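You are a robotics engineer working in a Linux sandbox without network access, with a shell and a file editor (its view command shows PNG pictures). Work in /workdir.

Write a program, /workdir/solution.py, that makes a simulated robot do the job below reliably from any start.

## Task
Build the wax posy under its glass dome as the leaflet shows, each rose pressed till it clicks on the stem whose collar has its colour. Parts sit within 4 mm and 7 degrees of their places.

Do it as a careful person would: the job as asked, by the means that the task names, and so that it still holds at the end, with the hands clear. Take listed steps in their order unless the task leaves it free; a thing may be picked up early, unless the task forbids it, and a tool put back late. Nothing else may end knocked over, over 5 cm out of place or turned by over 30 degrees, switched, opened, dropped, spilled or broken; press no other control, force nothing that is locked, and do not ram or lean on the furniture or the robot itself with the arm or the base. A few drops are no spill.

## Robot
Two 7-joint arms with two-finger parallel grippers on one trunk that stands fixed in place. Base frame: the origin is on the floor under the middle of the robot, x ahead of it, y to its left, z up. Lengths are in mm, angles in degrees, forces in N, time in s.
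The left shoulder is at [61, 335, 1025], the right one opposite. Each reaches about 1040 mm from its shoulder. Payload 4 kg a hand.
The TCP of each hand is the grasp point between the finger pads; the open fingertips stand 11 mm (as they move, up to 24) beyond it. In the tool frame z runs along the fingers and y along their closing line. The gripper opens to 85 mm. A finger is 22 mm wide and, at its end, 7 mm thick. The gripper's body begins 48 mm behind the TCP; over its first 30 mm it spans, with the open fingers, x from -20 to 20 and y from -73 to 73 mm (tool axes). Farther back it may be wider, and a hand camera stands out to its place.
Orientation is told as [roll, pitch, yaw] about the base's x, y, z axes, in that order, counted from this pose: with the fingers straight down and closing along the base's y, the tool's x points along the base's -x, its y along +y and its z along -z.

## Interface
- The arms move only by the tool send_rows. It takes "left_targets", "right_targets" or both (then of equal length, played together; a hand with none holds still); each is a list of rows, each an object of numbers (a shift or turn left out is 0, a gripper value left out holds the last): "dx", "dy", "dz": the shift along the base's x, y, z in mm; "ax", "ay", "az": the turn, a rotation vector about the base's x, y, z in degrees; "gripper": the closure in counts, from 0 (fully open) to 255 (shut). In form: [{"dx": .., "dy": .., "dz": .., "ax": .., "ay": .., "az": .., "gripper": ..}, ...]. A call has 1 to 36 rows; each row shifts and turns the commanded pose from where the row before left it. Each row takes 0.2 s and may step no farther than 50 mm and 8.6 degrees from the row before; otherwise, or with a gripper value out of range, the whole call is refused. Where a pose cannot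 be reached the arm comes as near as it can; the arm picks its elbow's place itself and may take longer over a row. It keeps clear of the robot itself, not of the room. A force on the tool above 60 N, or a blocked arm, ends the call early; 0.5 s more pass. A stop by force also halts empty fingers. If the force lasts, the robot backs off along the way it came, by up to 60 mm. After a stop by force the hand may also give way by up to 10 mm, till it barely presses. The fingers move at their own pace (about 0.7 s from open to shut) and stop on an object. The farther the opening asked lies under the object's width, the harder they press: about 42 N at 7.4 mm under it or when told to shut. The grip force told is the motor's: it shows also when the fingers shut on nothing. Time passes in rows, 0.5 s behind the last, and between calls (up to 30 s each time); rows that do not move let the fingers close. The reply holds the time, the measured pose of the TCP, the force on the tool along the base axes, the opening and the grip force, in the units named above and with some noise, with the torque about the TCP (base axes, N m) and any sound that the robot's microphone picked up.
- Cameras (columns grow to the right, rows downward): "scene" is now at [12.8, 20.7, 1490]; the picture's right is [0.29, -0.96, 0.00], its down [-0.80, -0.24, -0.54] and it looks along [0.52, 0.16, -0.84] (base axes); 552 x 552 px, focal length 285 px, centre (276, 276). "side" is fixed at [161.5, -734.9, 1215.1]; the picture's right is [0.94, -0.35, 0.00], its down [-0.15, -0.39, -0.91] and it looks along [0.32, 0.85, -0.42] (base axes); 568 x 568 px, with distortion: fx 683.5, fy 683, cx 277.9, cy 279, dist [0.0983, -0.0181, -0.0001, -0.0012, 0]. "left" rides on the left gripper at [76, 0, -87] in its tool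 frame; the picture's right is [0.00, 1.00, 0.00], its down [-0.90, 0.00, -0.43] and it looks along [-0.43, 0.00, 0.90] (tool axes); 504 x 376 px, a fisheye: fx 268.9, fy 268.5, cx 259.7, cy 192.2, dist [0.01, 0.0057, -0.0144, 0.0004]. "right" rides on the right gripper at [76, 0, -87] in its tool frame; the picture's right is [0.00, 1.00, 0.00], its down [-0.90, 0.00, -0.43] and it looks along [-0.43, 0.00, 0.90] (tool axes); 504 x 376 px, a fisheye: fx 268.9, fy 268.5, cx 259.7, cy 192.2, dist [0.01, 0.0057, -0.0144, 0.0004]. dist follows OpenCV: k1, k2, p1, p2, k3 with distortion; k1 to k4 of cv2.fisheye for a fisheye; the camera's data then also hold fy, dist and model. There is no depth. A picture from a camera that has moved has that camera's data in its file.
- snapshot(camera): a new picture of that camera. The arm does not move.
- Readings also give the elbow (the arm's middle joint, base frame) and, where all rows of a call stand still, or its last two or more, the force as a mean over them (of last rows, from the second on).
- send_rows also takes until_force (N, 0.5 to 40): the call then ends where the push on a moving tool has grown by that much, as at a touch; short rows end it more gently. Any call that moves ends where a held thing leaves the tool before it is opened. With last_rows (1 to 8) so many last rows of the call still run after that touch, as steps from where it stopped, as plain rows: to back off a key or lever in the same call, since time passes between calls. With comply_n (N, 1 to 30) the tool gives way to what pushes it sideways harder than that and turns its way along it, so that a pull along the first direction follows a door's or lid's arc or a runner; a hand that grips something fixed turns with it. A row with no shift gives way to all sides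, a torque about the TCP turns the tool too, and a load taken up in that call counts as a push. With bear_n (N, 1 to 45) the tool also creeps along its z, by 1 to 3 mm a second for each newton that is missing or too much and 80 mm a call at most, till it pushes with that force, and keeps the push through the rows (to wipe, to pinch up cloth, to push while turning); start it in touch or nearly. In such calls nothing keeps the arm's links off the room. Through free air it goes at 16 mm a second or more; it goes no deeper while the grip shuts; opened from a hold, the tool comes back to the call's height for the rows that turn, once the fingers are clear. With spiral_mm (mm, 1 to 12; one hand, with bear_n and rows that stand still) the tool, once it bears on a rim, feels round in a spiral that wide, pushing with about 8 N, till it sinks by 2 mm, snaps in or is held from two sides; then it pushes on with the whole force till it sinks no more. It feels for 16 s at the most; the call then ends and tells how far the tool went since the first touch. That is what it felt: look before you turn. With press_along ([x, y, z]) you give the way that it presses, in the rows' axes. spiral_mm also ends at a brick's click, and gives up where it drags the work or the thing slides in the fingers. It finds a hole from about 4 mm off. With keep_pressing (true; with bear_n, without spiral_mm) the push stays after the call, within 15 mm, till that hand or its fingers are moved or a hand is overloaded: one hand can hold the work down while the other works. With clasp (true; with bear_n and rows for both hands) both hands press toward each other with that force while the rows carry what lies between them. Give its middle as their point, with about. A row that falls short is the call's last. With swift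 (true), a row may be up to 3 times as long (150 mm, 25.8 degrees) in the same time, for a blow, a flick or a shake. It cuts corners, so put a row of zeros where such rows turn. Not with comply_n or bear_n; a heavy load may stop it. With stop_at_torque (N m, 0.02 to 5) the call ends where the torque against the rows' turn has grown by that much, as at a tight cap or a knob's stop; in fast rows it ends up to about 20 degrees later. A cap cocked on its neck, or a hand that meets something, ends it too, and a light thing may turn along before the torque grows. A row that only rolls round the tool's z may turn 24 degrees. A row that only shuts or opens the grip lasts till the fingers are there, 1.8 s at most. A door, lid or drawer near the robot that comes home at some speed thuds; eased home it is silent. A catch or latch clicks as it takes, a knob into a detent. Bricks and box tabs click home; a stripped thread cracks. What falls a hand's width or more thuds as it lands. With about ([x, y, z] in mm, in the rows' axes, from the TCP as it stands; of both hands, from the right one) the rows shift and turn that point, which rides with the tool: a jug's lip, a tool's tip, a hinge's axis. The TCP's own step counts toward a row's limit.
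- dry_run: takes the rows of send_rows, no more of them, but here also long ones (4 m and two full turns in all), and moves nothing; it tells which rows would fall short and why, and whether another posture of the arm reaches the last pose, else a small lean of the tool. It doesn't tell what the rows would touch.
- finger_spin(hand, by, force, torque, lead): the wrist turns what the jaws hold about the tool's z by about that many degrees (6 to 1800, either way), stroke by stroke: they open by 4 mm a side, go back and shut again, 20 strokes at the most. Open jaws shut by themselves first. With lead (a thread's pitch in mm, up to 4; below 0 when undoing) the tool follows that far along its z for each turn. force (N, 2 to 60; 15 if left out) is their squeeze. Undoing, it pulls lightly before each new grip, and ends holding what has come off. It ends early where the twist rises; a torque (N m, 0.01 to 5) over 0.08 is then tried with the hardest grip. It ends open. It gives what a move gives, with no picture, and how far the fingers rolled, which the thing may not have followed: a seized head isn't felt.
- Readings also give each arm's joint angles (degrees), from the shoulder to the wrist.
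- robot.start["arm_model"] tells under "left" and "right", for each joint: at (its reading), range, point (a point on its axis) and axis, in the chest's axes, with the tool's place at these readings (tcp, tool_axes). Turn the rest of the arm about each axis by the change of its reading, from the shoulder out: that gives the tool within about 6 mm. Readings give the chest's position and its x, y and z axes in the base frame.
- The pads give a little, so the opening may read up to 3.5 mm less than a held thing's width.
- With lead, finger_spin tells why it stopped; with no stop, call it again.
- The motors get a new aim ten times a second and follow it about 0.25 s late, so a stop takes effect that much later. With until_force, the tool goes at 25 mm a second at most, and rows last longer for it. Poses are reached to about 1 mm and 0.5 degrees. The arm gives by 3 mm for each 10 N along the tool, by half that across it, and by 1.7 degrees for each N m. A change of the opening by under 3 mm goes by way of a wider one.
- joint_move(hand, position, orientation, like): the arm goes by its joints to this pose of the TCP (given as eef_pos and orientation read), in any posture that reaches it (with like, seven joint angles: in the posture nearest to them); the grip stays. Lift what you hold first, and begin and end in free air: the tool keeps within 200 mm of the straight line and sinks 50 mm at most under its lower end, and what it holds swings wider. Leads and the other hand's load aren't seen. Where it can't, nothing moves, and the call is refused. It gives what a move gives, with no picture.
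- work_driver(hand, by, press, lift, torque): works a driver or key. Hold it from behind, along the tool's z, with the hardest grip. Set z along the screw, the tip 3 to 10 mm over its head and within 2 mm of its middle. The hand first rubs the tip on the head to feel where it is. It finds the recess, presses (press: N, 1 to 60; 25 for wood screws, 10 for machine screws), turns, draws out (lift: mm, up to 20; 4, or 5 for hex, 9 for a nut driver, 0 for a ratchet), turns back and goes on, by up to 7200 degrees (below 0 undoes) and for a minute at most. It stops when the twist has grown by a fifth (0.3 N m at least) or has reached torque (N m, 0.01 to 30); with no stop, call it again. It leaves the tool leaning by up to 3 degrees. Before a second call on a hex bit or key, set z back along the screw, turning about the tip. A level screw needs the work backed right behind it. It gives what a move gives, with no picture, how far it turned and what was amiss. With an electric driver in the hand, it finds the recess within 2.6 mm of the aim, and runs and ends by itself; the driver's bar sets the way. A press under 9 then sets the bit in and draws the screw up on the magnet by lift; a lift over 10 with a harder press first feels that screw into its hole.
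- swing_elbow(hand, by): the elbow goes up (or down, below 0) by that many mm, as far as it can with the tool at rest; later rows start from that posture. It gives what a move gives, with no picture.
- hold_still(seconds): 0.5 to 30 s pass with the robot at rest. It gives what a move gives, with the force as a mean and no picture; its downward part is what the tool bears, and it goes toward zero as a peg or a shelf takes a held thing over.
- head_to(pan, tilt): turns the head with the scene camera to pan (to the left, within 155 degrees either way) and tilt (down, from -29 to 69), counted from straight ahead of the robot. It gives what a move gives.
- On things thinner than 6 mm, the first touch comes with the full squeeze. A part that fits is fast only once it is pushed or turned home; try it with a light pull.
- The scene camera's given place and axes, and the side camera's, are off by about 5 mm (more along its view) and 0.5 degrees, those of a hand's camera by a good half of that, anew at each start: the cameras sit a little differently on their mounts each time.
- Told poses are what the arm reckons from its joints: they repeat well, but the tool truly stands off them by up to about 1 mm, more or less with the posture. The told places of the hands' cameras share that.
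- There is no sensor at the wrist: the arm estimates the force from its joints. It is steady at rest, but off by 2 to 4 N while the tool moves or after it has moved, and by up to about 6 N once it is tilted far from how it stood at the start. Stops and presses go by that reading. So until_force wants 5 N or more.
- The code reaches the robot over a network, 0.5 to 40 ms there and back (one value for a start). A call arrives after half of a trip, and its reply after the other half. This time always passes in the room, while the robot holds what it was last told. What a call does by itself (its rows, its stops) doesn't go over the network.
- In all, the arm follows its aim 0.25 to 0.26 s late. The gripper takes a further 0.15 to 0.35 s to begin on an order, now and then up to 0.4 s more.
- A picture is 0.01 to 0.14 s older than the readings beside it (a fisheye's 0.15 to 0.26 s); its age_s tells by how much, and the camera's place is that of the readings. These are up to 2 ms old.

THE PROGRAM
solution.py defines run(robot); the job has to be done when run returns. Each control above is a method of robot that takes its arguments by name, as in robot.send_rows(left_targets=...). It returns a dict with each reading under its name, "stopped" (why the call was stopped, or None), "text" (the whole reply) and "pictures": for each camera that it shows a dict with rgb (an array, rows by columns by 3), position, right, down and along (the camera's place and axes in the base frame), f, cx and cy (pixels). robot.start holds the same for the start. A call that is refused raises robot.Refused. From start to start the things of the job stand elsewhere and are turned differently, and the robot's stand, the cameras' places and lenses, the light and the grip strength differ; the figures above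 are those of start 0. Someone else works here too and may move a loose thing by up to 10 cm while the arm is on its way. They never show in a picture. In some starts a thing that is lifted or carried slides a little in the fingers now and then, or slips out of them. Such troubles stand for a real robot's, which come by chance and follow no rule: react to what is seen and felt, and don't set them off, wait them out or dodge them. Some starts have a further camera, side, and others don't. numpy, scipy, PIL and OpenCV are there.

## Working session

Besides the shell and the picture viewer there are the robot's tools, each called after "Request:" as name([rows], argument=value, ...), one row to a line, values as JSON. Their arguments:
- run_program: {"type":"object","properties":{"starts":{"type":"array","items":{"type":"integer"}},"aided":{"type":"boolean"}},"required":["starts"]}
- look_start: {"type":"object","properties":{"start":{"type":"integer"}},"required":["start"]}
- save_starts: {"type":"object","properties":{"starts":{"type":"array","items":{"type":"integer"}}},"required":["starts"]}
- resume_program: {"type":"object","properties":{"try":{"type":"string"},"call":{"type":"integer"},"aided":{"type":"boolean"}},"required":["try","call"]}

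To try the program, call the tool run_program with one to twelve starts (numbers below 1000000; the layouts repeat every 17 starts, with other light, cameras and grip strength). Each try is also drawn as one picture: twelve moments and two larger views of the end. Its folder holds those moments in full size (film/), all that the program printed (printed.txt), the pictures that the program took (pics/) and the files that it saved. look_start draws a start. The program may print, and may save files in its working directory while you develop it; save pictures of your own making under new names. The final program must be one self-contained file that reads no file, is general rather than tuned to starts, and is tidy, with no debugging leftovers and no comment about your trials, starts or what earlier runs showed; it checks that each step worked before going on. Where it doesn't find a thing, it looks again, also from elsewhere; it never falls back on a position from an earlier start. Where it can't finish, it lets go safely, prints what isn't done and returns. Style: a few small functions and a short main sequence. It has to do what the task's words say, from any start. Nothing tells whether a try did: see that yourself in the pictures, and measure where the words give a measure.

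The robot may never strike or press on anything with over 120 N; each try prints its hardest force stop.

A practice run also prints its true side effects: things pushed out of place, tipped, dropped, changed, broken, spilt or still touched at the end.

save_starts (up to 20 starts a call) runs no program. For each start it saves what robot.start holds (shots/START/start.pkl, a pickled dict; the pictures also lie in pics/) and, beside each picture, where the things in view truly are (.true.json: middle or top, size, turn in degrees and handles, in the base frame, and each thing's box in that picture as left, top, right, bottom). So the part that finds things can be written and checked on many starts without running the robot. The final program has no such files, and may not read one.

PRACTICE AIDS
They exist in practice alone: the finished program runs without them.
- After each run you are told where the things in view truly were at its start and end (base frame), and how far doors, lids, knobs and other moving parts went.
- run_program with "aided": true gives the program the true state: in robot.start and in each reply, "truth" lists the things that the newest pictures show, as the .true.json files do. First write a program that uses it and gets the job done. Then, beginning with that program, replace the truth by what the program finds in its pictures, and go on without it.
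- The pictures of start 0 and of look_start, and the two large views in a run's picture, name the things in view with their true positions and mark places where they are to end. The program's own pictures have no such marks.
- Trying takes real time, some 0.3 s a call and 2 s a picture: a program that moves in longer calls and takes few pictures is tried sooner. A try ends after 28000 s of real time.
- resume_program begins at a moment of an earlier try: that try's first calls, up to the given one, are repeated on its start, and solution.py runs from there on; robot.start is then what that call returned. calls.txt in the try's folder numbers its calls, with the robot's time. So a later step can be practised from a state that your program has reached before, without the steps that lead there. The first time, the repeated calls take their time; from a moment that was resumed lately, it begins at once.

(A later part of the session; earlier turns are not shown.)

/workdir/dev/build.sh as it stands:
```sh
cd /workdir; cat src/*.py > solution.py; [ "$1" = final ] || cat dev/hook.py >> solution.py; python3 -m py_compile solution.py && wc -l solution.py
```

```bash
cd /workdir && cat src/40_scene.py dev/hook.py
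```

```text
# ---------------------------------------------------------------- the parts, and finding them

class Part:
    """A piece of the kit. It is found by the patch of its colour that lies round its mark, and held at its grip."""
    rests = [(0, 0)]                # tilts in which it comes to rest, each with the height of what it rests on
    turns = [0]                     # headings to try while it stands upright
    odd_rests = []                  # further ways of lying, to try when it is looked at closely
    spins = range(0, 360, 15)       # turns about its axis that change nothing
    leans = (20, 28, 12, 36, 44)    # angles of the hand to its axis, the best first
    pinches = (0,)                  # how far along its axis from the grip it may also be pinched
    bite = 6                        # how far from the fingertips it is held
    depth = 9                       # how far it goes into its seat
    press, give = 0, 1.7            # how far past its seat the hand may aim, and how far it may then lag
    least = 0.6                     # the lowest score at which it counts as found
    hovers = (90, 45)               # heights over its seat from which to measure first the hold and then the seat
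    slack = (2.5, .7, 2.5, 1.5, 4, 2)   # how far it may shift and turn in the fingers, in the tool's axes

    def __init__(self, name, shape, colour, mark, radius, grip=None, width=None):
        self.name, self.shape, self.colour, self.radius, self.width = name, shape, colour, radius, width
        self.mark, self.grip = np.array(mark, float), np.array(grip or mark, float)
        self.corners = np.vstack([piece.corners for piece in shape])
        self.held_shape = self.seated_shape = shape
        self.pose, self.support, self.done, self.doubtful = None, None, False, False
        self.score, self.failures = 0, []

    def placed(self, R, spot, floor):
        """The pose in which the part, turned by R, touches a floor of that height with its mark over the spot."""
        return pose(R, np.r_[spot[:2] - (R @ self.mark)[:2], floor - (self.corners @ R[2]).min()])

    def resting(self, tilt, turn, spot, floor):
        return self.placed(rot(z=turn) @ rot(x=-tilt), spot, floor)

    def seats(self):
        return [seat @ pose(rot(z=spin)) for seat in self.places() for spin in self.spins]

    def refresh(self, views):
        """Measures the part anew where it stands; tells whether it is still there."""
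        T, share = fit(self.seated_shape, self.pose, views, self.play)
        if share > 0.3:
            self.pose = T
        return share > 0.3


class Base(Part):
    play = (4, 4, 2, 0.1, 0.1, 0)

    def __init__(self):
        super().__init__('base', BASE_SHAPE, 'walnut', (0, 0, 18), 68)


class Holder(Part):
    turns, spins, leans = range(0, 120, 20), (0, 120, 240), (0, 12, 20, -12, 28)
    odd_rests, hovers = [(0, 10), (0, 20), (0, 27)], (60, 35)
    play = (4, 4, 2, 0.3, 0.3, 3)

    def __init__(self, base):
        super().__init__('holder', holder_shape(False), 'green', (0, 0, 8), 46, (0, 0, 27), 16)
        self.support, self.seated_shape = base, holder_shape(True)

    def places(self):
        return [pose(p=self.support.pose[:3, 3] + 18 * UP)]

    def place(self, circle, direction):
        """The floor of the socket that lies in this direction from the middle."""
        turn = wrap(heading(self.pose[:3, 0]), 120) + direction
        return pose(rot(z=turn - 90), self.pose[:3, 3] + circle * toward(turn) + 6 * UP)


class Leaf(Part):
    rests = [(73, 0), (73, 10), (-115, 0), (-115, 10)]
    odd_rests = list(product((55, 73, 90, -80, -110), (2, 8, 14, 22, 32)))
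    spins, leans, depth = (0,), (28, 36, 20, 44, 14, 56), 11
    pinches, play = (0, -8, -17, 5, -26), (1, 1, 1.5, 4, 3, 4)

    def __init__(self, holder, leaves):
        super().__init__('leaf', leaf_shape(), 'leaf', (0, 3, 33), 10, (0, 3, 34), 22.8)
        self.support, self.leaves = holder, leaves

    def places(self):
        slots = [self.support.place(SLOT_CIRCLE, direction) for direction in SLOTS]
        filled = [leaf.pose[:3, 3] for leaf in self.leaves if leaf.done]
        return [slot for slot in slots if all(np.linalg.norm(slot[:3, 3] - foot) > 20 for foot in filled)]


class Stem(Part):
    rests = [(0, 10), (87, 0), (87, 10)]
    odd_rests = list(product((50, 70, 90, 110), (2, 10, 22, 32)))
    least, slack = 0.38, (.8, .7, 2.5, 1.5, 4, 2)
    play = (0.7, 0.7, 1, 3, 3, 0)

    def __init__(self, holder, colour):
        self.length, self.direction = STEMS[colour]
        super().__init__(colour + ' stem', stem_shape(colour, self.length, 12), WAX[colour], (0, 0, self.length - 12),
                         4.5, width=9.6)
        self.depth = 26 if self.direction is None else 13
        self.support, self.hovers = holder, (min(150, 2.2 * self.length), self.depth + 30)
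        self.held_shape, self.seated_shape = stem_shape(colour, self.length), stem_shape(colour, self.length, self.depth)

    def places(self):
        return [self.support.place(0, 0) if self.direction is None else self.support.place(SOCKET_CIRCLE, self.direction)]

    def refresh(self, views):
        if self.support.refresh(views):
            self.pose = pose(self.pose[:3, :3], self.places()[0][:3, 3])
        return super().refresh(views)


class Rose(Part):
    rests = [(0, 0), (0, 10), (60, 0), (60, 10)]
    odd_rests = list(product((30, 60, 90), (4, 12, 22, 32)))
    bite, depth, hovers, press, give = 10, 8, (60, 36), 9, 6
    play = (2, 2, 1.5, 2, 2, 0)

    def __init__(self, stem, colour):
        super().__init__(colour + ' rose', rose_shape(colour), colour, (0, 0, 23), 18, (0, 0, 25), 38)
        self.support = stem

    def places(self):
        return [pose(p=apply(self.support.pose, self.support.length * UP) - self.depth * UP)]


class Dome(Part):
    leans, bite, hovers = (0, 12, 20, -12, 28), 11, (150, 22)
    play = (3, 3, 3, 1, 1, 0)

    def __init__(self, base):
        super().__init__('dome', DOME_SHAPE, 'yellow', (0, 0, 174), 11, (0, 0, 176), 22)
        self.support = base

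    def places(self):
        return [pose(p=self.support.pose[:3, 3] + 17.5 * UP)]


def presence(part, T, views):
    """How much of the patch round a part's mark shows its colour."""
    mark, shares = apply(T, part.mark), []
    for view in views:
        size = part.radius * view.focal[0] / np.linalg.norm(mark - view.eye[:3, 3])
        pixels = view.pixels(mark) + size * lathe((0.5, 0), (0.85, 0), count=16)[:, :2]
        shares += list(view.sample(view.masks[part.colour], pixels)[view.sample(view.free, pixels) > 0.9])
    return np.mean(shares) if shares else 0.


def patches(part, views, heights, allowed):
    """Places, the likeliest first, at which all views show a patch of the part's colour and size."""
    spots = []
    for view in views:
        mask = cv2.morphologyEx(view.masks[part.colour], cv2.MORPH_CLOSE, np.ones((3, 3)))
        depth = cv2.GaussianBlur(cv2.distanceTransform(mask, cv2.DIST_L2, 5), (0, 0), 1.5)
        peaks = np.argwhere((depth == cv2.dilate(depth, np.ones((7, 7)))) & (depth * view.free > 0.07 * part.radius))
        spots += [view.at_height(peaks[:, ::-1], z) for z in heights]
    spots = np.vstack(spots)
    spots, best = spots[allowed(spots)][:30000], []
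    if not len(spots):
        return best
    votes, voters = 0, 0.5
    for view in views:
        pixels = view.pixels(spots)
        size = part.radius * view.focal[0] / np.linalg.norm(spots - view.eye[:3, 3], axis=1)
        inner, outer = (view.sample(view.masks[part.colour], pixels[:, None] + size[:, None, None] * ring[:, :2]).mean(1)
                        for ring in (lathe((0.3, 0), (0.7, 0), count=8), lathe((1.6, 0), count=16)))
        free = view.sample(view.free, pixels)
        votes, voters = votes + free * (inner - outer), voters + free
    score = votes / voters
    while score.max() > min(0.35, 0.017 * part.radius) and len(best) < 10:
        best.append(spots[score.argmax()])
        score[np.linalg.norm((spots - best[-1])[:, :2], axis=1) < max(part.radius, 12)] = 0
    return best


Match = namedtuple('Match', 'score pose usual')


def settle(part, guess, views, usual=True):
    """Fits a part that lies about: at the height and tilt of the guess or, unless it lies as usual, in any way."""
    mark, upright = apply(guess, part.mark), guess[2, 2] > 0.99
    turn = 0 if upright and len(part.turns) == 1 else 10
    reach = min(12, 2600 / min(np.linalg.norm(view.eye[:3, 3] - mark) for view in views))
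    spread = [4, 4, 0, 0, 0, turn] if usual else [4, 4, 3, 6, 6, turn]
    T, share = fit(part.shape, guess, views, spread, pose(p=mark), reach)
    floating = max(0, abs(apply(T, part.mark)[2] - mark[2]) - 5)
    return Match(0.6 * overlap(part.shape, T, views) + 0.4 * share + 0.03 * usual + 0.03 * upright - 0.03 * floating, T, usual)


def telling(views, spot):
    """Up to four views that show the spot from close by and from different sides."""
    ways = {view: view.eye[:3, 3] - spot for view in views if view.sees(spot[None])[0]}
    chosen = sorted(ways, key=lambda view: np.linalg.norm(ways[view]))[:1]
    while len(chosen) < min(4, len(ways)):
        chosen.append(max(ways, key=lambda view: min(angle(ways[view], ways[other]) for other in chosen)
                          / np.linalg.norm(ways[view]) ** 3))
    return chosen


def recognise(part, views, table, allowed, rests):
    """What may be the part in these views, lying in one of these ways or nearly so; the best match first."""
    heights = [apply(part.resting(tilt, 0, UP, table + floor), part.mark)[2] for tilt, floor in rests]
    found = []
    for spot in patches(part, views, heights, allowed):
        near, guesses = telling(views, spot), []
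        for (tilt, floor), height in zip(rests, heights):
            if abs(height - spot[2]) < 13 and near:
                centre = near[0].at_height(near[0].pixels(spot), height)
                turns = range(0, 360, 20) if tilt else part.turns
                poses = [part.resting(tilt, turn, centre, table + floor) for turn in turns]
                scores = np.array([overlap(part.shape, T, near) for T in poses])
                peaks = (scores >= np.roll(scores, 1)) & (scores >= np.roll(scores, -1)) | (tilt == 0)
                guesses += [Match(scores[i], poses[i], (tilt, floor) in part.rests) for i in np.flatnonzero(peaks)]
        guesses = best_first(guesses)[:max(6, len(rests) // 2)]
        if guesses and guesses[0].score > max([0.1] + [0.45 * match.score for match in found]):
            matches = best_first(settle(part, guess.pose, near) for guess in guesses if guess.usual)
            matches += [settle(part, match.pose, near) for match in matches[:1]]
            if not matches or matches[-1].score < 0.85:
                matches += [settle(part, guess.pose, near, False) for guess in guesses]
            found += best_first(matches)[:1]
    return best_first(found)




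# ======================================================== development hooks
import pickle, sys, time, traceback, inspect as inspect_
MAX_MISHAPS, MAX_T = 4, 1500
_run = run
def run(robot):
    LOG, F, S = [], open('trace.txt', 'w'), dict(t=0., truth=[], W=None, n=0)
    np.set_printoptions(suppress=True, linewidth=220, precision=1)
    G = globals()
    def note(*a): print('%6.1f' % S['t'], *a, file=F, flush=True)
    def six(T): return np.r_[T[:3, 3], rotvec(T[:3, :3])]
    def where(): return '<'.join([f.function for f in inspect_.stack(0)[2:9] if f.function not in ('w', 'run', '<genexpr>', '<lambda>')][:3])
    NAMES = {'base': 'walnut base', 'holder': 'green stem holder', 'leaf': 'wax leaf', 'dome': 'glass dome', 'yellow stem': 'short stem', 'red stem': 'medium stem', 'pink stem': 'long stem', 'white stem': 'tall stem', **{c + ' rose': c + ' wax rose' for c in STEMS}}
    def err(part, T):
        if T is None: return 'None'
        c = apply(T, (0, 6, 24) if part.name == 'leaf' else (0, 0, part.corners[:, 2].max() / 2))
        s = 'at %s tilt %.0f' % (c, angle(T[:3, 2], UP)) + (' yaw %.0f' % heading(T[:3, 0]) if part.name in ('leaf', 'holder') else '')
        tr = [t for t in S['truth'] if t['name'] == NAMES[part.name]]
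        if tr:
            t = min(tr, key=lambda t: np.linalg.norm(c - t['centre'])); s += ' ERR %s true tilt %s yaw %s' % (c - t['centre'], t['tilt'], t['yaw'])
        return s
    class Spy:
        Refused, start = robot.Refused, robot.start
        def __getattr__(self, name):
            def call(**k):
                if S['t'] > MAX_T or S['n'] > MAX_MISHAPS: raise KeyboardInterrupt
                r = getattr(robot, name)(**k); S['t'] = r.get('clock', S['t'])
                if r.get('truth') is not None and name == 'snapshot': S['truth'] = r['truth']
                if name == 'snapshot': S['pic'] = r['pictures'][k['camera']]
                if name == 'dry_run' and 'every row is in reach' not in r['text']: note('   dry', r['text'][:300].replace('\n', ' | '))
                if name == 'send_rows':
                    x = {a: b for a, b in r.items() if not a.startswith(('left_', 'right_', 'chest', 'head', 'stops so far', 'left joints', 'right joints')) and a not in ('clock', 'text', 'pictures', 'truth') and b}
                    if x: note('   reply', str(x)[:400])
                    S['last'] = r
                if name == 'swing_elbow': note('   elbow', round(k['by']))
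                return r
            return call
    def wrap_(owner, name, after, before=None):
        f = getattr(owner, name) if owner else G[name]
        def w(*a, **k):
            pre = before(*a, **k) if before else None
            t0 = time.process_time(); r = f(*a, **k); S['cpu'] = time.process_time() - t0; after(r, pre, *a, **k); return r
        setattr(owner, name, w) if owner else G.__setitem__(name, w)
    def looked(v, pre, arm):
        v.n = len(LOG); W = S['W']
        LOG.append(dict(tag=where(), cam=arm.side, pic=S['pic'], pose=arm.pose, opening=arm.opening, truth=S['truth'], mount=arm.mount, t=S['t'], table=arm.table_colour,
                        part=arm.part and W.parts.index(arm.part), hold=arm.hold, poses=[p.pose for p in W.parts], done=[p.done for p in W.parts]))
        if 'sweep' not in where(): note('  look', v.n, where(), arm.course(arm.pose), 'j', np.int32(arm.joints))
    wrap_(Arm, 'look', looked)
    wrap_(World, '__init__', lambda r, p, w, *a: S.__setitem__('W', w))
    def surveyed(r, p, W):
        S['truth'] = [t for l in LOG[-10:] for t in l['truth']]
        note('SURVEY table %.1f' % W.table.height, 'mounts', [six(a.mount) for a in W.arms], 'cpu %.0f' % S['cpu'])
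        for q in W.parts:
            if not q.done: note('    ', q.name, '%.2f' % q.score, 'ODD' if q.doubtful else '', err(q, q.pose))
    wrap_(None, 'survey', surveyed)
    wrap_(None, 'choose', lambda p, _, W, parts: note('PLAN', p.part.name, p.arm.side, 'direct' if p.direct else 'ROUGH', 'cost %.1f' % p.cost, p.arm.course(p.hand), 'open %.0f' % p.opening, 'lean %.0f' % angle(-p.hand[:3, 2], p.part.pose[:3, 2]), 'cpu %.1f' % S['cpu']))
    wrap_(None, 'settle', lambda r, p, *a, **k: S.__setitem__('score', r[0]))
    wrap_(None, 'still_there', lambda r, pre, part, view: note('  still', r, 'score %.2f/%.2f' % (S['score'], part.score), 'moved', apply(part.pose, part.mark) - apply(pre, part.mark), err(part, part.pose)), lambda part, view: part.pose)
    wrap_(None, 'inspect', lambda r, pre, W, part: note('INSPECT', part.name, 'score %.2f' % part.score, err(part, part.pose), 'cpu %.0f' % S['cpu']))
    wrap_(None, 'has_slid', lambda r, pre, arm, view: note('  slid', r, 'share %.2f' % S['shares'][-1], apply(S['T'], arm.part.grip) - apply(arm.hold, arm.part.grip), rotvec(S['T'][:3, :3] @ arm.hold[:3, :3].T), err(arm.part, view.hand @ arm.hold)))
    wrap_(None, 'take', lambda r, p, W, plan: note('  take', r, 'opening', plan.arm.opening, 'F', S['last'].get(plan.arm.side + '_ft_force')))
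    def fitted_(r, p, *a, **k): S.setdefault('shares', []).append(r[1]); S['shares'] = S['shares'][-9:]; S['T'] = r[0]
    wrap_(None, 'fit', fitted_)
    wrap_(None, 'measure_hold', lambda r, pre, arm, view: note('  hold', 'share %.2f' % max(S['shares']), 'moved', apply(arm.hold, arm.part.grip) - apply(pre, arm.part.grip), rotvec(arm.hold[:3, :3] @ pre[:3, :3].T), err(arm.part, view.hand @ arm.hold)), lambda arm, view: arm.hold)
    wrap_(Part, 'refresh', lambda r, pre, part, views: note('  refresh', part.name, 'share %.2f' % S['shares'][-1], 'presence %.2f' % presence(part, part.pose, views), 'moved', part.pose[:3, 3] - pre[:3, 3], err(part, part.pose)), lambda part, views: part.pose)
    wrap_(None, 'feel_down', lambda r, pre, arm, part, hand: note('  feel left %.1f of %d' % (r, part.depth), 'xy', arm.pose[:2, 3] - hand[:2, 3], arm.heard, 'F', S['last'].get(arm.side + '_ft_force')))
    wrap_(None, 'lay_down', lambda r, pre, W, arm: note('  laid down', arm.course(arm.pose)))
    wrap_(Mishap, '__init__', lambda r, p, e, text: S.__setitem__('n', S['n'] + 1) or note('MISHAP', text, where(), S['W'].busy and (S['W'].busy.course(S['W'].busy.pose), np.int32(S['W'].busy.joints))))
    try:
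        _run(Spy())
    except KeyboardInterrupt:
        print('ABORTED')
    except Exception:
        note(traceback.format_exc()); print(traceback.format_exc()[-600:])
    finally:
        print('t=%.0f' % S['t']); pickle.dump(LOG, open('log.pkl', 'wb'))
```

```bash
cd /workdir && cat src/20_vision.py; cat dev/h.py dev/t10.py dev/t16.py dev/tr.sh; sh dev/build.sh && python -c "import solution" && echo built
```

```text
# ---------------------------------------------------------------- pictures

# Lower and upper limits of hue, saturation and brightness, from log ratios to the table's colour.
COLOURS = {
    'table': ((-180, 0, -0.9), (180, 0.1, 0.5)),
    'white': ((-75, 0.11, -0.6), (-20, 0.36, 1)),
    'green': ((-150, 0.2, -2.4), (-88, 3, 1)),
    'shaft': ((-150, 0.25, -2.4), (-68, 3, 0.1)),
    'leaf': ((-130, 0.52, -0.8), (-95, 3, 1)),
    'yellow': ((-87, 0.68, -1.6), (-61, 4, 1)),
    'wood': ((-64, 0.38, -0.6), (-46, 0.8, 1)),
    'walnut': ((-50, 0.26, -2.2), (-20, 1.2, -0.2)),
    'pink': ((-14, 0.3, -2), (25, 0.9, 1)),
    'red': ((-15, 0.85, -3), (15, 4, 0)),
    'rosy': ((-17, 0.3, -3), (25, 4, 1)),
    'cover': ((0, 9, 0), (0, 9, 0)),
}
# Edges that are told by how red, green and blue change from the inside to the outside.
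CONTRASTS = {'hole': (.6, .6, .6), 'rubber': (.6, .6, .6), 'steel': (-.6, -.6, -.6), 'shaft': (.8, .2, .5),
             'gilt': (-.5, -.5, 1), 'within gilt': (.5, .5, -1)}


def table_colour(rgb):
    """The table is the bluest bright surface in view."""
    bright = rgb[rgb[..., 1] > 60]
    blueness = bright[:, 2] / (bright[:, 0] + 1)
    return np.median(bright[blueness > np.percentile(blueness, 90)], axis=0)


class View:
    """A picture of a hand's camera, with the hand's pose and a mask for each colour."""

    def __init__(self, arm, picture):
        self.arm, self.hand, self.opening = arm, arm.pose, arm.opening
        axes = Rotation.from_matrix(np.c_[picture['right'], picture['down'], picture['along']]).as_matrix()
        self.told = inverse(self.hand) @ pose(axes, picture['position'])
        self.focal = np.array([picture['f'], picture['fy']])
        self.centre = np.array([picture['cx'], picture['cy']])
        self.bend = np.r_[picture['dist'][::-1], 1]
        self.rgb = picture['rgb'].astype(np.float32)
        smooth = cv2.GaussianBlur(self.rgb, (0, 0), 0.8) + 4
        if arm.table_colour is None:
            arm.table_colour = table_colour(smooth)
        log = np.log(smooth / arm.table_colour).astype(np.float32)
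        red, blue = log[..., 0] - log[..., 1], log[..., 2] - log[..., 1]
        tones = np.dstack([np.degrees(np.arctan2(blue, red)), np.hypot(red, blue), log[..., 1]])
        self.masks = {name: cv2.inRange(tones, *np.float64(limits)) // 255 for name, limits in COLOURS.items()}
        height, width = self.rgb.shape[:2]
        coarse = np.dstack(np.meshgrid(np.arange(2, width, 4), np.arange(2, height, 4)))
        self.free = cv2.resize(np.uint8(self.sees(self.eye[:3, 3] + 500 * self.rays(coarse))), (width, height))

    @property
    def eye(self):
        return self.hand @ self.arm.mount @ self.told

    def pixels(self, points):
        local = apply(inverse(self.eye), points)
        side = np.linalg.norm(local[..., :2], axis=-1, keepdims=True) + 1e-9
        off = np.arctan2(side, local[..., 2:])
        return self.centre + self.focal * local[..., :2] / side * off * np.polyval(self.bend, np.minimum(off, 1.3) ** 2)

    def rays(self, pixels):
        flat = (np.asarray(pixels, float) - self.centre) / self.focal
        off = bent = np.linalg.norm(flat, axis=-1, keepdims=True) + 1e-9
        for _ in range(4):
            off = bent / np.polyval(self.bend, off ** 2)
        return np.concatenate([flat / bent * np.sin(off), np.cos(off)], -1) @ self.eye[:3, :3].T

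    def at_height(self, pixels, z):
        rays = self.rays(pixels)
        return self.eye[:3, 3] + rays * (z - self.eye[2, 3]) / np.minimum(rays[..., 2:], -1e-3)

    def sees(self, points):
        """Which points lie in the picture and not behind the gripper."""
        pixels = self.pixels(points)
        free = (pixels > 4).all(-1) & (pixels < np.array(self.rgb.shape[1::-1]) - 5).all(-1)
        free &= np.linalg.norm((pixels - self.centre) / self.focal, axis=-1) < 1
        start = (self.arm.mount @ self.told)[:3, 3]
        way = apply(inverse(self.hand), points) - start + 1e-9
        for low, high in finger_boxes(self.opening):
            a, b = (low - start) / way, (high - start) / way
            enters = np.minimum(a, b).max(-1)
            free &= (enters > np.maximum(a, b).min(-1)) | (enters > 0.985)
        return free

    def sample(self, image, pixels):
        flat = pixels.reshape(-1, pixels.shape[-2], 2).astype(np.float32)
        values = cv2.remap(np.float32(image), flat, None, cv2.INTER_LINEAR, borderMode=cv2.BORDER_REPLICATE)
        return values.reshape(pixels.shape[:-1] + image.shape[2:])


# ---------------------------------------------------------------- fitting shapes to pictures

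def outline(view, shape, T):
    """For each piece of a shape, the points on its outline that are in sight, and their normals in the picture."""
    hulls = []
    for piece in shape:
        pixels = view.pixels(apply(T, piece.corners))
        order = cv2.convexHull(pixels.astype(np.float32), returnPoints=False)[:, 0]
        order = np.r_[order, order[0]]
        sides = np.diff(pixels[order], axis=0)
        hulls.append((piece, piece.corners[order], pixels[order], sides, unit(sides[:, ::-1] * [1, -1])))
    eye = apply(inverse(T), view.eye[:3, 3])
    for piece, corners, _, sides, normals in hulls:
        ends = np.r_[0, np.cumsum(np.linalg.norm(sides, axis=1))]
        steps = np.arange(0, ends[-1], max(1.5, ends[-1] / 160))[1:]
        points = np.stack([np.interp(steps, ends, corners[:, k]) for k in range(3)], -1)
        normals = normals[np.searchsorted(ends, steps) - 1]
        outside = view.pixels(apply(T, points)) + 1.2 * normals
        keep = view.sees(apply(T, points)) | (piece.colour in ('rubber', 'steel'))
        for other, _, pixels, _, faces in hulls:
            if other is not piece and other.colour in COLOURS and piece.colour in COLOURS:
                before = np.linalg.norm(points - eye, axis=1) < np.linalg.norm(other.corners.mean(0) - eye) - 3
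                beside = (outside @ faces.T - (pixels[:-1] * faces).sum(1)).max(1) > 0
                keep &= beside | before & (other.colour != piece.colour)
        if keep.any() and piece.colour not in ('cover', 'glass'):
            yield piece, points[keep], normals[keep]


def find_edges(view, colour, pixels, normals, reach):
    """How far out along each normal the picture shows the edge, and how clearly."""
    steps = np.arange(-reach - 3, reach + 3.1, 0.5)
    lines = pixels[:, None] + steps[:, None] * normals[:, None]
    profile = view.sample(view.rgb, lines)
    change = (profile[:, 2:] + profile[:, 1:-1] - profile[:, :-2] - np.roll(profile, 1, 1)[:, :-2])[:, 1:]
    change, steps = change[:, 2:-2], steps[4:-3] - 0.25
    if colour in CONTRASTS:
        slope, gate = np.maximum(0, change @ CONTRASTS[colour]), 1
    else:
        inside = view.sample(view.masks[colour], lines)
        slope = np.linalg.norm(change, axis=2)
        gate = (inside[:, :-7] + inside[:, 1:-6]) * (2 - inside[:, 6:-1] - inside[:, 7:]) / 4
    strength = gate * slope / (slope + 25)
    peaks = (slope >= np.roll(slope, 1, 1)) & (slope > np.roll(slope, -1, 1))
    score = strength * peaks * np.exp(-0.5 * (steps / reach) ** 2)
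    rows, best = np.arange(len(pixels)), score[:, 1:-1].argmax(1) + 1
    before, top, after = (slope[rows, best + k] for k in (-1, 0, 1))
    offset = steps[best] + 0.25 * np.clip((after - before) / (2 * top - before - after + 1e-6), -1, 1)
    return offset, np.where(score[rows, best] > 0.12, strength[rows, best], 0)


def fit(shape, guess, views, spread, axes=None, reach=8, in_hand=False):
    """The pose near the guess at which a shape's outline lies on the edges in the pictures.

    The spread tells how far the guess may be off along and about the given axes, or else its own. With in_hand,
    poses count from the tool. Returns the pose and the share of the outline that was found.
    """
    def nudged(change):
        return axes @ pose(rot(*change[3:]), change[:3]) @ local

    axes = guess if axes is None else axes
    local, change, spread = inverse(axes) @ guess, np.zeros(6), np.asarray(spread, float) + 1e-4
    for reach in (reach, reach, (reach + 2) / 2, 3, 2, 2):
        T, slopes, offsets, weights = nudged(change), [np.zeros((0, 6))], [[]], [[]]
        for view in views:
            frame = view.hand if in_hand else np.eye(4)
            for piece, points, normals in outline(view, shape(view) if callable(shape) else shape, frame @ T):
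                pixels = view.pixels(apply(frame @ T, points))
                offset, weight = find_edges(view, piece.colour, pixels, normals, round(reach) + piece.rough - 1)
                shifted = view.pixels([apply(frame @ nudged(change + d), points) for d in 0.01 * np.eye(6)])
                slopes.append(100 * ((shifted - pixels) * normals).sum(-1).T / piece.rough)
                offsets.append(offset / piece.rough)
                weights.append(weight)
        slopes, offsets, weights = map(np.concatenate, (slopes, offsets, weights))
        step = np.zeros(6)
        for tolerance in np.geomspace(reach, max(0.5, reach / 5), 6):
            trust = weights / (1 + ((offsets - slopes @ step) / tolerance) ** 2) ** 2
            step = np.linalg.solve(slopes.T * trust @ slopes + np.diag(spread ** -2),
                                   slopes.T @ (trust * offsets) - change / spread ** 2)
        change += step
    found = (weights > 0) & (abs(offsets - slopes @ step) < 1)
    return nudged(change), found.sum() / max(len(found), 20)


def overlap(shape, T, views):
    """How well a shape, painted into the pictures, matches their colours: from 0 to 1."""
    pieces = [(piece.colour, apply(T, piece.corners)) for piece in shape if piece.colour in COLOURS]
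    colours, scores = sorted({colour for colour, _ in pieces} - {'cover'}) + ['cover'], []
    for view in views:
        pieces.sort(key=lambda piece: -np.linalg.norm(piece[1].mean(0) - view.eye[:3, 3]))
        hulls = [cv2.convexHull(view.pixels(corners).round().astype(np.int32)) for _, corners in pieces]
        painted = np.zeros(view.rgb.shape[:2], np.uint8)
        for (colour, _), hull in zip(pieces, hulls):
            cv2.fillConvexPoly(painted, hull, colours.index(colour) + 1)
        x, y, w, h = cv2.boundingRect(np.vstack(hulls))
        window = np.s_[max(y - 6, 0):max(y + h + 6, 0), max(x - 6, 0):max(x + w + 6, 0)]
        painted, free = painted[window], view.free[window] > 0
        if painted[free].any():
            near = (cv2.dilate(painted, np.ones((11, 11))) > 0) & free & (painted != len(colours))
            wanted = np.array([painted[near] == i for i in range(1, len(colours))])
            shown = np.array([view.masks[colour][window][near] > 0 for colour in colours[:-1]])
            scores.append((wanted & shown).any(0).sum() / max(1, (wanted | shown).any(0).sum()))
    return np.mean(scores) if scores else 0.


def calibrate(arm, views):
    """Corrects the camera's told place on the hand by where it sees the finger pads."""
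    guesses = [pose(p=shift) for shift in ((0, 0, 0), (3, 0, 3), (-3, 0, -3), (0, 3, 0), (0, -3, 0))]
    fits = [fit(pad_shape, guess, views[:2], [3, 3, 3, .3, .3, .3], in_hand=True) for guess in guesses]
    arm.mount = inverse(max(fits, key=lambda found: found[1])[0]) @ arm.mount
    arm.mount = inverse(fit(pad_shape, np.eye(4), views, [1, 1, 1, .3, .3, .3], reach=3, in_hand=True)[0]) @ arm.mount
"offline harness: loads src/*.py (without the main part) and logged pictures"
import glob,pickle,sys,time,types,os
os.chdir('/workdir'); sys.path.insert(0,'/workdir/dev')
_src=''.join(open(f).read() for f in sorted(glob.glob('/workdir/src/*.py')))
open('/tmp/all.py','w').write(_src)
exec(compile(_src,'/tmp/all.py','exec'))
from geo import save,gam,scatter
np.set_printoptions(suppress=True,linewidth=200,precision=2)
class FakeArm:
    def __init__(s,side): s.side=side; s.mount=np.eye(4); s.table_colour=None; s.sign=1 if side=='left' else -1; s.shoulder=np.array([61.,335*s.sign,1025]); s.held=None
def load(run,tags=None,arms=None):
    L=pickle.load(open(f'/workdir/runs/{run}/log.pkl','rb')); arms=arms or {s:FakeArm(s) for s in ('left','right')}; V=[]
    for i,l in enumerate(L):
        if 'pic' not in l: continue
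        A=arms[l['cam']]
        if 'read' in l:
            r=l['read']; s=l['cam']; A.pose=pose(Rotation.from_euler('xyz',r[s+'_orientation'],degrees=True).as_matrix()@FINGERS_DOWN,r[s+'_eef_pos']); A.opening=r[s+'_opening']
        else: A.pose=l['pose']; A.opening=l['opening']
        if tags and l['tag'] not in tags and A.table_colour is not None: continue
        v=View(A,l['pic']); v.tag=l['tag']; v.truth=l.get('truth') or []; v.i=i; v.run=run; v.log=l
        if not tags or l['tag'] in tags: V.append(v)
    return V
SURVEYS=[f'011_start{i}' for i in range(9)]+[f'012_start{i}' for i in (9,10,11,12,13,14,15,16,20,27)]
def truths(V):
    "all things seen in any of the views"
    out=[]
    for v in V:
        for t in v.truth:
            if not any(t['name']==o['name'] and np.linalg.norm(np.subtract(t['centre'],o['centre']))<8 for o in out): out.append(t)
    return out
def draw(view,items,half=60,S=5,centre=None,g=0.7,edges=True):
    "items: (shape, world pose); zoomed crop with outline points (red) and found edges (cyan)"
    if centre is None:
        sh,T=items[0]; sh=sh(view) if callable(sh) else sh; centre=apply(T,np.vstack([p.corners for p in sh])).mean(0)
    u,v=view.pixels(centre).round().astype(int); x0,y0=u-half,v-half
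    im=cv2.warpAffine(gam(view.rgb,g),np.array([[S,0,-x0*S+(S-1)/2],[0,S,-y0*S+(S-1)/2]],float),(int(2*half*S),int(2*half*S)),flags=cv2.INTER_CUBIC)
    for sh,T in items:
        for piece,pts,nrm in outline(view,sh(view) if callable(sh) else sh,T):
            colour=piece.colour
            px=view.pixels(apply(T,pts)); off,w=find_edges(view,colour,px,nrm,3)
            for p,n,o,k in zip(px,nrm,off,w):
                q=(p-[x0,y0])*S+(S-1)/2; cv2.circle(im,tuple((q*16).astype(int)),16,(255,0,0),-1,cv2.LINE_AA,4)
                if k>0 and edges: q=q+o*n*S; cv2.circle(im,tuple((q*16).astype(int)),14,(0,255,255),-1,cv2.LINE_AA,4)
    return np.ascontiguousarray(im[::-1,::-1])
def text(im,t): cv2.putText(im,str(t),(5,16),0,0.5,(255,255,0)); return im
PAINT=dict(table=(40,60,160),white=(255,255,255),green=(0,110,0),leaf=(80,255,80),yellow=(255,255,0),wood=(230,170,110),walnut=(120,60,20),pink=(255,120,200),red=(255,0,0))
def paint(v):
    im=np.zeros(v.rgb.shape,np.uint8)
    for k,c in PAINT.items(): im[v.masks[k]>0]=c
    return np.ascontiguousarray(im[::-1,::-1])
def six(T): return np.r_[T[:3,3],rotvec(T[:3,:3])]
def tune(make,x0,cases,sd,rounds=4,reach=8,verbose=True):
    "make(x)->shape; cases: dicts(views,guess,spread,in_hand); finds the dimensions x that fit all cases"
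    x=np.array(x0,float); x0=x.copy(); sd=np.broadcast_to(np.array(sd,float),x.shape)+1e-5; n=len(x)
    def dist(view,corners,T,px):
        P=view.pixels(apply(T,corners)); o=cv2.convexHull(P.astype(np.float32),returnPoints=False)[:,0]; P=P[np.r_[o,o[0]]]
        d=np.diff(P,axis=0); ok=np.linalg.norm(d,axis=1)>1e-6; N=unit(d[:,::-1]*[1,-1])[ok]; return (px@N.T-(P[:-1][ok]*N).sum(1)).max(1)
    for it in range(rounds):
        H=np.diag(sd**-2); g=-(x-x0)/sd**2; allr=[]; qs=[]
        for c in cases:
            sh=make(x); T,q=fit(sh,c['guess'],c['views'],c['spread'],reach=reach,in_hand=c.get('in_hand',False)); c['T']=T; c['q']=q; qs.append(q)
            J=[];R=[];Wt=[]
            for v in c['views']:
                F=v.hand if c.get('in_hand') else np.eye(4); get=lambda x:(lambda s:s(v) if callable(s) else s)(make(x))
                S0=get(x); Sx=[get(x+0.01*e) for e in np.eye(n)]
                for piece,pts,nrm in outline(v,S0,F@T):
                    colour=piece.colour; k=[p is piece for p in S0].index(True)
                    px=v.pixels(apply(F@T,pts)); off,w=find_edges(v,colour,px,nrm,3); e=px+off[:,None]*nrm
                    r=dist(v,S0[k][1],F@T,e)
                    J.append(np.array([r-dist(v,s[k][1],F@T,e) for s in Sx]+[r-dist(v,S0[k][1],F@nudged(T,0.01*d),e) for d in np.eye(6)]).T*100); R.append(r); Wt.append(w)
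            if not J: continue
            J,R,Wt=map(np.concatenate,(J,R,Wt)); allr.append(R[Wt>0]); Wt=Wt/(1+(R/(1.5 if it<rounds-2 else 0.8))**2)**2
            A=J.T*Wt@J; b=J.T@(Wt*R); sp=np.array(c['spread'],float)+1e-4
            A[n:,n:]+=np.diag(sp**-2); b[n:]-=six(inverse(c['guess'])@T)/sp**2; K=A[:n,n:]@np.linalg.inv(A[n:,n:])
            H=H+A[:n,:n]-K@A[n:,:n]; g=g+b[:n]-K@b[n:]
        x=x+np.linalg.solve(H,g); r=np.concatenate(allr)
        if verbose: print('x',x.round(2).tolist(),'mad',np.median(abs(r)).round(3),'q',np.mean(qs).round(2),flush=True)
    if verbose: print('sd',np.sqrt(np.diag(np.linalg.inv(H))).round(2))
    return x
def nudged(T,change): return T@pose(rot(*change[3:]),change[:3])
def calib(V,n=99):
    out={}
    for A in {v.arm for v in V}:
        W=[v for v in V if v.arm is A and v.tag not in ('start',) and not any(k in v.tag for k in ('held','over','in','own')) or v.arm is A and v.tag=='fing'][:n]
        if not W: continue
        T,q=max((fit(pad_shape,pose(p=g),W[:2],[3,3,3,.3,.3,.3],reach=8,in_hand=True) for g in ([0,0,0],[3,0,3],[-3,0,-3],[0,3,0],[0,-3,0])),key=lambda r:r[1])
        A.mount=inverse(T)@A.mount
        T,q=fit(pad_shape,np.eye(4),W,[1,1,1,.3,.3,.3],reach=3,in_hand=True); A.mount=inverse(T)@A.mount; out[A.side]=q
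    return out

class FakeWorld:
    def __init__(s):
        s.arms=[FakeArm('left'),FakeArm('right')]; s.busy=None; s.table=None
        s.base, leaves = Base(), []
        holder = Holder(s.base)
        leaves += [Leaf(holder, leaves) for _ in SLOTS]
        stems = [Stem(holder, colour) for colour in STEMS]
        s.parts=[s.base,holder,*leaves,*stems,*map(Rose, stems, STEMS), Dome(s.base)]
_LOGS={}
def log(run):
    if run not in _LOGS:
        if len(_LOGS)>1: _LOGS.clear()
        _LOGS[run]=pickle.load(open(f'/workdir/runs/{run}/log.pkl','rb'))
    return _LOGS[run]
def view(run,i):
    "look number i of a run of the whole program, with the mount as it was calibrated"
    L=log(run); l=L[i]; A=FakeArm(l['cam']); last=[m for m in L[i:i+12] if m['cam']==l['cam']][-1] if i<12 else l
    A.mount=last['mount'] if i>=12 else [m for m in L if m['cam']==l['cam']][-1]['mount']; A.table_colour=l['table']; A.pose=l['pose']; A.opening=l['opening']
    v=View(A,l['pic']); v.log=l; v.truth=l['truth']; v.i=i; v.tag=l['tag']; return v
def world_at(run,i):
    W=FakeWorld(); l=log(run)[i]
    for p,T,d in zip(W.parts,l['poses'],l['done']): p.pose=T; p.done=d
    return W
def whole(v,items=(),S=2,g=0.7):
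    im=cv2.resize(gam(v.rgb,g),None,fx=S,fy=S,interpolation=cv2.INTER_CUBIC)
    for sh,T in items:
        for piece,pts,nrm in outline(v,sh(v) if callable(sh) else sh,T):
            for p in v.pixels(apply(T,pts)): cv2.circle(im,tuple(((p*S+(S-1)/2)*16).astype(int)),12,(255,0,0),-1,cv2.LINE_AA,4)
    return text(np.ascontiguousarray(im[::-1,::-1]),f'{v.i} {v.tag}')
# offline: plans for every part of every surveyed layout (perception from the stored survey)
exec(open('/workdir/dev/t4.py').read().split("if __name__")[0])
class FR:
    Refused=Exception
    start={k:v for s,g in (('left',1),('right',-1)) for k,v in {s+'_orientation':[0,0,90*g],s+'_eef_pos':[390,510*g,1000],s+'_opening':85,s+'_joint angles':[0]*6+[120],s+'_elbow':[0,0,1400]}.items()}
def world_of(a):
    f='/tmp/w%s.pkl'%a; W=World(FR())
    if not os.path.exists(f):
        V=load(SURVEYS[int(a)]); tr=truths(V); V=[v for v in V if v.tag=='survey']
        for A in {v.arm for v in V}: calibrate(A,[v for v in V if v.arm is A])
        W.base.pose=pose(p=np.array([t for t in tr if t['name']=='walnut base'][0]['centre'])-13*UP); W.table=Table(V,W.base.pose)
        for p in W.parts[1:]: find(W,p,V,p.rests)
        W.table.add_strangers(W.parts)
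        for p in W.parts[1:]:
            if p.pose is not None:
                e=min(np.linalg.norm(centre(p,p.pose)-t['centre']) for t in tr if t['name']==NAMES[p.name])
                if e>6: print(a,'OFF',p.name,round(e))
        pickle.dump((W.table.__dict__,[p.pose for p in W.parts]),open(f,'wb'))
    d,P=pickle.load(open(f,'rb')); W.table=Table.__new__(Table); W.table.__dict__=d
    for p,T in zip(W.parts,P): p.pose=T
    return W
if __name__=='__main__':
  for a in sys.argv[1:]:
    W=world_of(a); out=[]; t0=time.time()
    for parts in W.steps:
        while not all(p.done for p in parts):
            loose=[p for p in parts if not p.done]
            if any(p.pose is None for p in loose): out.append('MISSING '+loose[0].name); p=loose[0]; p.pose=p.seats()[0]; p.done=True; continue
            for direct in (True,False):
                r=next(merge(*(plans(W,p,direct) for p in loose),key=lambda w:w[0].cost),None)
                if r: break
            if not r: out.append('NOWAY %s %s'%(loose[0].name,loose[0].pose[:3,3].round())); p=loose[0]; p.pose=p.seats()[0]; p.done=True; continue
            plan,way=r; p=plan.part; W.busy=plan.arm; hold=inverse(plan.hand)@p.pose
            out.append('%s%s:%s%.0f/%.0f z%.0f'%(''.join(w[0] for w in p.name.split()),'' if direct else '*ROUGH',plan.arm.side[0],plan.cost,angle(-plan.hand[:3,2],p.pose[:3,2]),way[-3][2,3]))
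            p.pose=way[-1]@hold; p.done=direct
            if not direct and p.name=='leaf': p.pose=p.resting(73,heading(p.pose[:3,2])-90,apply(p.pose,p.mark),740)
            plan.arm.pose=moved(way[-1],40*UP); plan.arm.joints=[0]*7
            if len(out)>25: break
    print(a,'%.0fs'%(time.time()-t0),' '.join(out),flush=True)
exec(open('/workdir/dev/t10.py').read().split("if __name__=='__main__':\n  for a in sys")[0])
ims=[]
for a,xy in ((4,(627,-256)),(12,(632,-244)),(6,(531,-106)),(7,(515,-99)),(8,(613,-73)),(9,(642,-123))):
    W=world_of(a); h=W.parts[1]; h.pose=h.seats()[0]; h.done=True
    p=min(W.parts[2:5],key=lambda p:np.linalg.norm(p.pose[:2,3]-xy)); room=Room(W,p)
    G=[(c,hand,o,arm) for c,hand,o in rough_grasps(p) for arm in W.arms if arm.strain(hand)<1]
    gaps=np.array([room.gap(arm,hand,o,min(o,p.width)) for c,hand,o,arm in G])
    ok=[g for g,x in zip(G,gaps) if x>-3]; ok.sort(key=lambda g:g[0])
    print(a,'reach',len(G),'free',len(ok),'best gap %.0f'%gaps.max(),'tilt %.0f'%angle(p.pose[:3,2],UP),apply(p.pose,p.mark))
    for c,hand,o,arm in ok[:3]:
        hold=inverse(hand)@p.pose; L=list(islice(lay_downs(W,room,arm,p,hold,hand),1))
        way,s=room.route(arm,arm.pose,moved(hand,70*UP),o)
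        print('   ',arm.side,'%.1f'%c,arm.course(hand).round(),'there z %.0f strain %.2f'%(way[-2][2,3],s),'lay',len(L),L and (lambda r:(r[0][-2][2,3].round(),round(r[1],2)))(room.route(arm,hand,moved(L[0],45*UP),p.width,apply(hold,p.corners))))
    i,j=cells(apply(p.pose,p.mark)); R=Room(W).relief[i-50:i+50,j-50:j+50]
    im=cv2.applyColorMap(np.uint8(np.clip((R-740)*4,0,255)),cv2.COLORMAP_JET)[::-1,::-1,::-1]
    ims.append(text(cv2.resize(im,(250,250),interpolation=cv2.INTER_NEAREST),a))
    V=[v for v in load(SURVEYS[a]) if v.tag=='survey']; v=telling(V,apply(p.pose,p.mark))[0]
    ims.append(draw(v,[(p.shape,p.pose)],half=50,S=2.5,edges=False))
save(ims[::2]+ims[1::2],6)
#!/bin/sh
# dev/tr.sh run from to : compact trace
awk -v a=${2:-0} -v b=${3:-99999} '$1+0>=a && $1+0<=b' runs/$1/trace.txt | grep -vE "^ *[0-9.]+      [a-z]+ .*(at|None)|SURVEY|elbow" | grep -vE "${4:-NOTHING}" | sed -E 's/ +/ /g; s/\[ /[/g; s/array//g; s/, dtype=int32//; s/<install[_a-z<>]*//; s/true tilt/tt/' | cut -c1-${W:-170}
1410 solution.py
built
```

Request:
run_program(starts=[0,12,14,5], aided=true)

```text
start 0: the program ran to its end; ended at 850 s after 752 calls; force stops 0; side effects: none; picture: runs/015_start0/film.png
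truly, at the start (base frame, mm): green stem holder middle [296.0, 169.0, 756.0], turned -112.0 degrees; short stem middle [459.0, -21.0, 771.0], turned -90.0 degrees; medium stem middle [459.0, -101.0, 777.0], turned -90.0 degrees; long stem middle [459.0, -61.0, 784.0], turned -90.0 degrees; tall stem middle [459.0, -141.0, 798.0], turned -90.0 degrees; wax leaf middle [614.0, -176.0, 743.0], turned -28.0 degrees; wax leaf middle [298.0, -172.0, 743.0], turned 12.0 degrees; wax leaf middle [334.0, -186.0, 743.0], turned 94.0 degrees; glass dome middle [400.0, 353.0, 831.0], turned 123.0 degrees; yellow wax rose middle [499.0, -200.0, 757.0], turned -104.0 degrees; red wax rose middle [334.0, 13.0, 757.0], turned -61.0 degrees; pink wax rose middle [344.0, -129.0, 767.0], turned 18.0 degrees; white wax rose middle [368.0, -63.0, 767.0], turned 138.0 degrees; leaflet middle [634.0, 70.0, 888.0], turned -90.0 degrees; walnut base middle [450.0, 100.0, 753.0], turned -90.0 degrees; stem rest middle [459.0, -81.0, 752.0], turned -90.0 degrees
truly, at the end (base frame, mm): green stem holder middle [450.0, 101.0, 774.0], turned 148.0 degrees; short stem middle [435.0, 77.0, 785.0], turned 178.0 degrees; medium stem middle [482.0, 1.0, 744.0], turned 86.0 degrees; long stem middle [458.0, -61.0, 784.0], turned -90.0 degrees; tall stem middle [458.0, -141.0, 798.0], turned -90.0 degrees; wax leaf middle [411.0, 102.0, 788.0], turned 89.0 degrees; wax leaf middle [469.0, 67.0, 788.0], turned -150.0 degrees; wax leaf middle [472.0, 135.0, 787.0], turned -32.0 degrees; glass dome middle [400.0, 353.0, 831.0], turned 123.0 degrees; yellow wax rose middle [499.0, -200.0, 757.0], turned -104.0 degrees; red wax rose middle [334.0, 13.0, 757.0], turned -61.0 degrees; pink wax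 rose middle [344.0, -129.0, 767.0], turned 18.0 degrees; white wax rose middle [368.0, -63.0, 767.0], turned 138.0 degrees; stem rest middle [458.0, -81.0, 752.0], turned -90.0 degrees; leaf rest middle [525.0, -85.0, 751.0], turned -90.0 degrees; rose rest middle [353.0, -90.0, 749.0], turned -88.0 degrees
Starting over, as there is no way to take the holder.
Starting over, as the right arm was stopped: stopped in row 21 (right hand): the held thing left the tool; the commanded pose is now the measured one.
Starting over, as there is no way to take the red stem.
Starting over, as there is no way to take the red stem.
Starting over, as there is no way to take the red stem.
ABORTED
t=850

start 12: the program ran to its end; ended at 1428 s after 1198 calls; force stops 0; side effects: none; picture: runs/015_start12/film.png
truly, at the start (base frame, mm): green stem holder middle [343.0, 192.0, 756.0], turned -85.0 degrees; short stem middle [460.0, -85.0, 771.0], turned -90.0 degrees; medium stem middle [460.0, -165.0, 777.0], turned -90.0 degrees; long stem middle [460.0, -125.0, 784.0], turned -90.0 degrees; tall stem middle [460.0, -205.0, 798.0], turned -90.0 degrees; wax leaf middle [415.0, 175.0, 743.0], turned 115.0 degrees; wax leaf middle [486.0, 184.0, 743.0], turned -20.0 degrees; wax leaf middle [633.0, -220.0, 743.0], turned 1.0 degrees; glass dome middle [473.0, 384.0, 831.0], turned -143.0 degrees; yellow wax rose middle [285.0, -120.0, 755.0], turned 161.0 degrees; red wax rose middle [374.0, -62.0, 757.0], turned 85.0 degrees; pink wax rose middle [351.0, -246.0, 757.0], turned -122.0 degrees; white wax rose middle [312.0, 68.0, 757.0], turned -93.0 degrees; leaf rest middle [525.0, -135.0, 751.0], turned -90.0 degrees; stem rest middle [460.0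, -145.0, 752.0], turned -90.0 degrees; rose rest middle [359.0, -139.0, 749.0], turned -84.0 degrees
truly, at the end (base frame, mm): green stem holder middle [372.0, 4.0, 770.0], turned -63.0 degrees; short stem middle [460.0, -85.0, 771.0], turned -90.0 degrees; medium stem middle [460.0, -165.0, 777.0], turned -90.0 degrees; long stem middle [460.0, -125.0, 784.0], turned -90.0 degrees; tall stem middle [460.0, -205.0, 798.0], turned -90.0 degrees; wax leaf middle [398.0, -20.0, 790.0], turned -120.0 degrees; wax leaf middle [367.0, 40.0, 789.0], turned -5.0 degrees; wax leaf middle [335.0, -15.0, 769.0], turned 117.0 degrees; glass dome middle [473.0, 384.0, 831.0], turned -143.0 degrees; yellow wax rose middle [285.0, -120.0, 755.0], turned 161.0 degrees; red wax rose middle [376.0, -64.0, 757.0], turned 84.0 degrees; pink wax rose middle [351.0, -246.0, 757.0], turned -122.0 degrees; white wax rose middle [312.0, 68.0, 757.0], turned -93.0 degrees; brass wick pin middle [520.0, 567.0, 807.0], turned -90.0 degrees; black centring cap middle [425.0, 545.0, 748.0], turned -99.0 degrees; red collar middle [330.0, 570.0, 747.0], turned -76.0 degrees
Starting over, as there is no way to take the holder.
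Starting over, as the holder is not where it was.
Starting over, as the leaf is not found.
Starting over, as the leaf is not found.
Starting over, as the leaf is not found.
ABORTED
t=1428

start 14: the program ran to its end; ended at 742 s after 735 calls; force stops 0; side effects: none; picture: runs/015_start14/film.png
truly, at the start (base frame, mm): green stem holder middle [441.0, 55.0, 756.0], turned 170.0 degrees; short stem middle [600.0, -121.0, 771.0], turned -98.0 degrees; medium stem middle [588.0, -200.0, 777.0], turned -98.0 degrees; long stem middle [594.0, -160.0, 784.0], turned -98.0 degrees; tall stem middle [582.0, -239.0, 798.0], turned -98.0 degrees; wax leaf middle [479.0, -81.0, 743.0], turned 131.0 degrees; wax leaf middle [620.0, 153.0, 743.0], turned 80.0 degrees; wax leaf middle [550.0, 129.0, 743.0], turned 117.0 degrees; glass dome middle [585.0, 293.0, 831.0], turned 98.0 degrees; yellow wax rose middle [615.0, -317.0, 757.0], turned -58.0 degrees; red wax rose middle [507.0, -288.0, 757.0], turned 111.0 degrees; pink wax rose middle [431.0, -223.0, 767.0], turned 12.0 degrees; white wax rose middle [434.0, -75.0, 757.0], turned 22.0 degrees; rose rest middle [481.0, -186.0, 749.0], turned -93.0 degrees; stem rest middle [591.0, -180.0, 752.0], turned -98.0 degrees; leaf rest middle [675.0, -185.0, 751.0], turned -90.0 degrees
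truly, at the end (base frame, mm): green stem holder middle [601.0, 0.0, 774.0], turned 148.0 degrees; short stem middle [586.0, -25.0, 785.0], turned -10.0 degrees; medium stem middle [587.0, 25.0, 791.0], turned 96.0 degrees; long stem middle [631.0, 0.0, 798.0], turned -115.0 degrees; tall stem middle [601.0, 0.0, 812.0], turned -99.0 degrees; wax leaf middle [561.0, 1.0, 787.0], turned 88.0 degrees; wax leaf middle [620.0, -35.0, 787.0], turned -152.0 degrees; wax leaf middle [622.0, 34.0, 787.0], turned -32.0 degrees; glass dome middle [600.0, -1.0, 849.0], turned 8.0 degrees; yellow wax rose middle [586.0, -25.0, 815.0], turned -44.0 degrees; red wax rose middle [587.0, 25.0, 828.0], turned 80.0 degrees; pink wax rose middle [632.0, 2.0, 841.0], turned 102.0 degrees; white wax rose middle [603.0, 1.0, 870.0], turned 67.0 degrees; red collar middle [480.0, 520.0, 747.0], turned -76.0 degrees; black centring cap middle [575.0, 495.0, 748.0], turned -99.0 degrees; brass wick pin middle [670.0, 517.0, 807.0], turned -90.0 degrees
Starting over, as the red stem is not where it was.
The posy stands under its dome.
t=742

start 5: the program ran to its end; ended at 849 s after 659 calls; force stops 0; side effects: none; picture: runs/015_start5/film.png
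truly, at the start (base frame, mm): green stem holder middle [323.0, 362.0, 756.0], turned 96.0 degrees; short stem middle [470.0, -16.0, 771.0], turned -90.0 degrees; medium stem middle [470.0, -96.0, 777.0], turned -90.0 degrees; long stem middle [470.0, -56.0, 784.0], turned -90.0 degrees; tall stem middle [470.0, -136.0, 798.0], turned -90.0 degrees; wax leaf middle [316.0, 248.0, 743.0], turned 44.0 degrees; wax leaf middle [372.0, 18.0, 743.0], turned 15.0 degrees; wax leaf middle [504.0, -190.0, 743.0], turned 36.0 degrees; glass dome middle [464.0, 315.0, 831.0], turned -100.0 degrees; yellow wax rose middle [381.0, -187.0, 757.0], turned 42.0 degrees; red wax rose middle [285.0, -204.0, 757.0], turned 50.0 degrees; pink wax rose middle [377.0, -87.0, 767.0], turned 60.0 degrees; white wax rose middle [309.0, 28.0, 757.0], turned 118.0 degrees; leaflet middle [635.0, 94.0, 888.0], turned -90.0 degrees; walnut base middle [450.0, 100.0, 753.0], turned -90.0 degrees; stem rest middle [470.0, -76.0, 752.0], turned -90.0 degrees
truly, at the end (base frame, mm): green stem holder middle [450.0, 101.0, 774.0], turned 29.0 degrees; short stem middle [470.0, -16.0, 771.0], turned -90.0 degrees; medium stem middle [470.0, -96.0, 777.0], turned -90.0 degrees; long stem middle [470.0, -56.0, 784.0], turned -90.0 degrees; tall stem middle [470.0, -136.0, 798.0], turned -90.0 degrees; wax leaf middle [470.0, 134.0, 788.0], turned -33.0 degrees; wax leaf middle [307.0, 130.0, 748.0], turned 29.0 degrees; wax leaf middle [469.0, 66.0, 787.0], turned -151.0 degrees; glass dome middle [464.0, 315.0, 831.0], turned -100.0 degrees; yellow wax rose middle [381.0, -187.0, 757.0], turned 42.0 degrees; red wax rose middle [285.0, -204.0, 757.0], turned 50.0 degrees; pink wax rose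 middle [377.0, -87.0, 767.0], turned 60.0 degrees; white wax rose middle [309.0, 28.0, 757.0], turned 118.0 degrees; brass wick pin middle [520.0, 617.0, 807.0], turned -90.0 degrees; black centring cap middle [425.0, 595.0, 748.0], turned -99.0 degrees; red collar middle [330.0, 620.0, 747.0], turned -76.0 degrees
Starting over, as the left arm was stopped: stopped in row 6 (left hand): the held thing left the tool; the commanded pose is now the measured one.
Starting over, as the right arm was stopped: stopped in row 6 (right hand): the held thing left the tool; the commanded pose is now the measured one.
Starting over, as there is no way to take the leaf.
Starting over, as there is no way to take the leaf.
Starting over, as there is no way to take the leaf.
ABORTED
t=849
```

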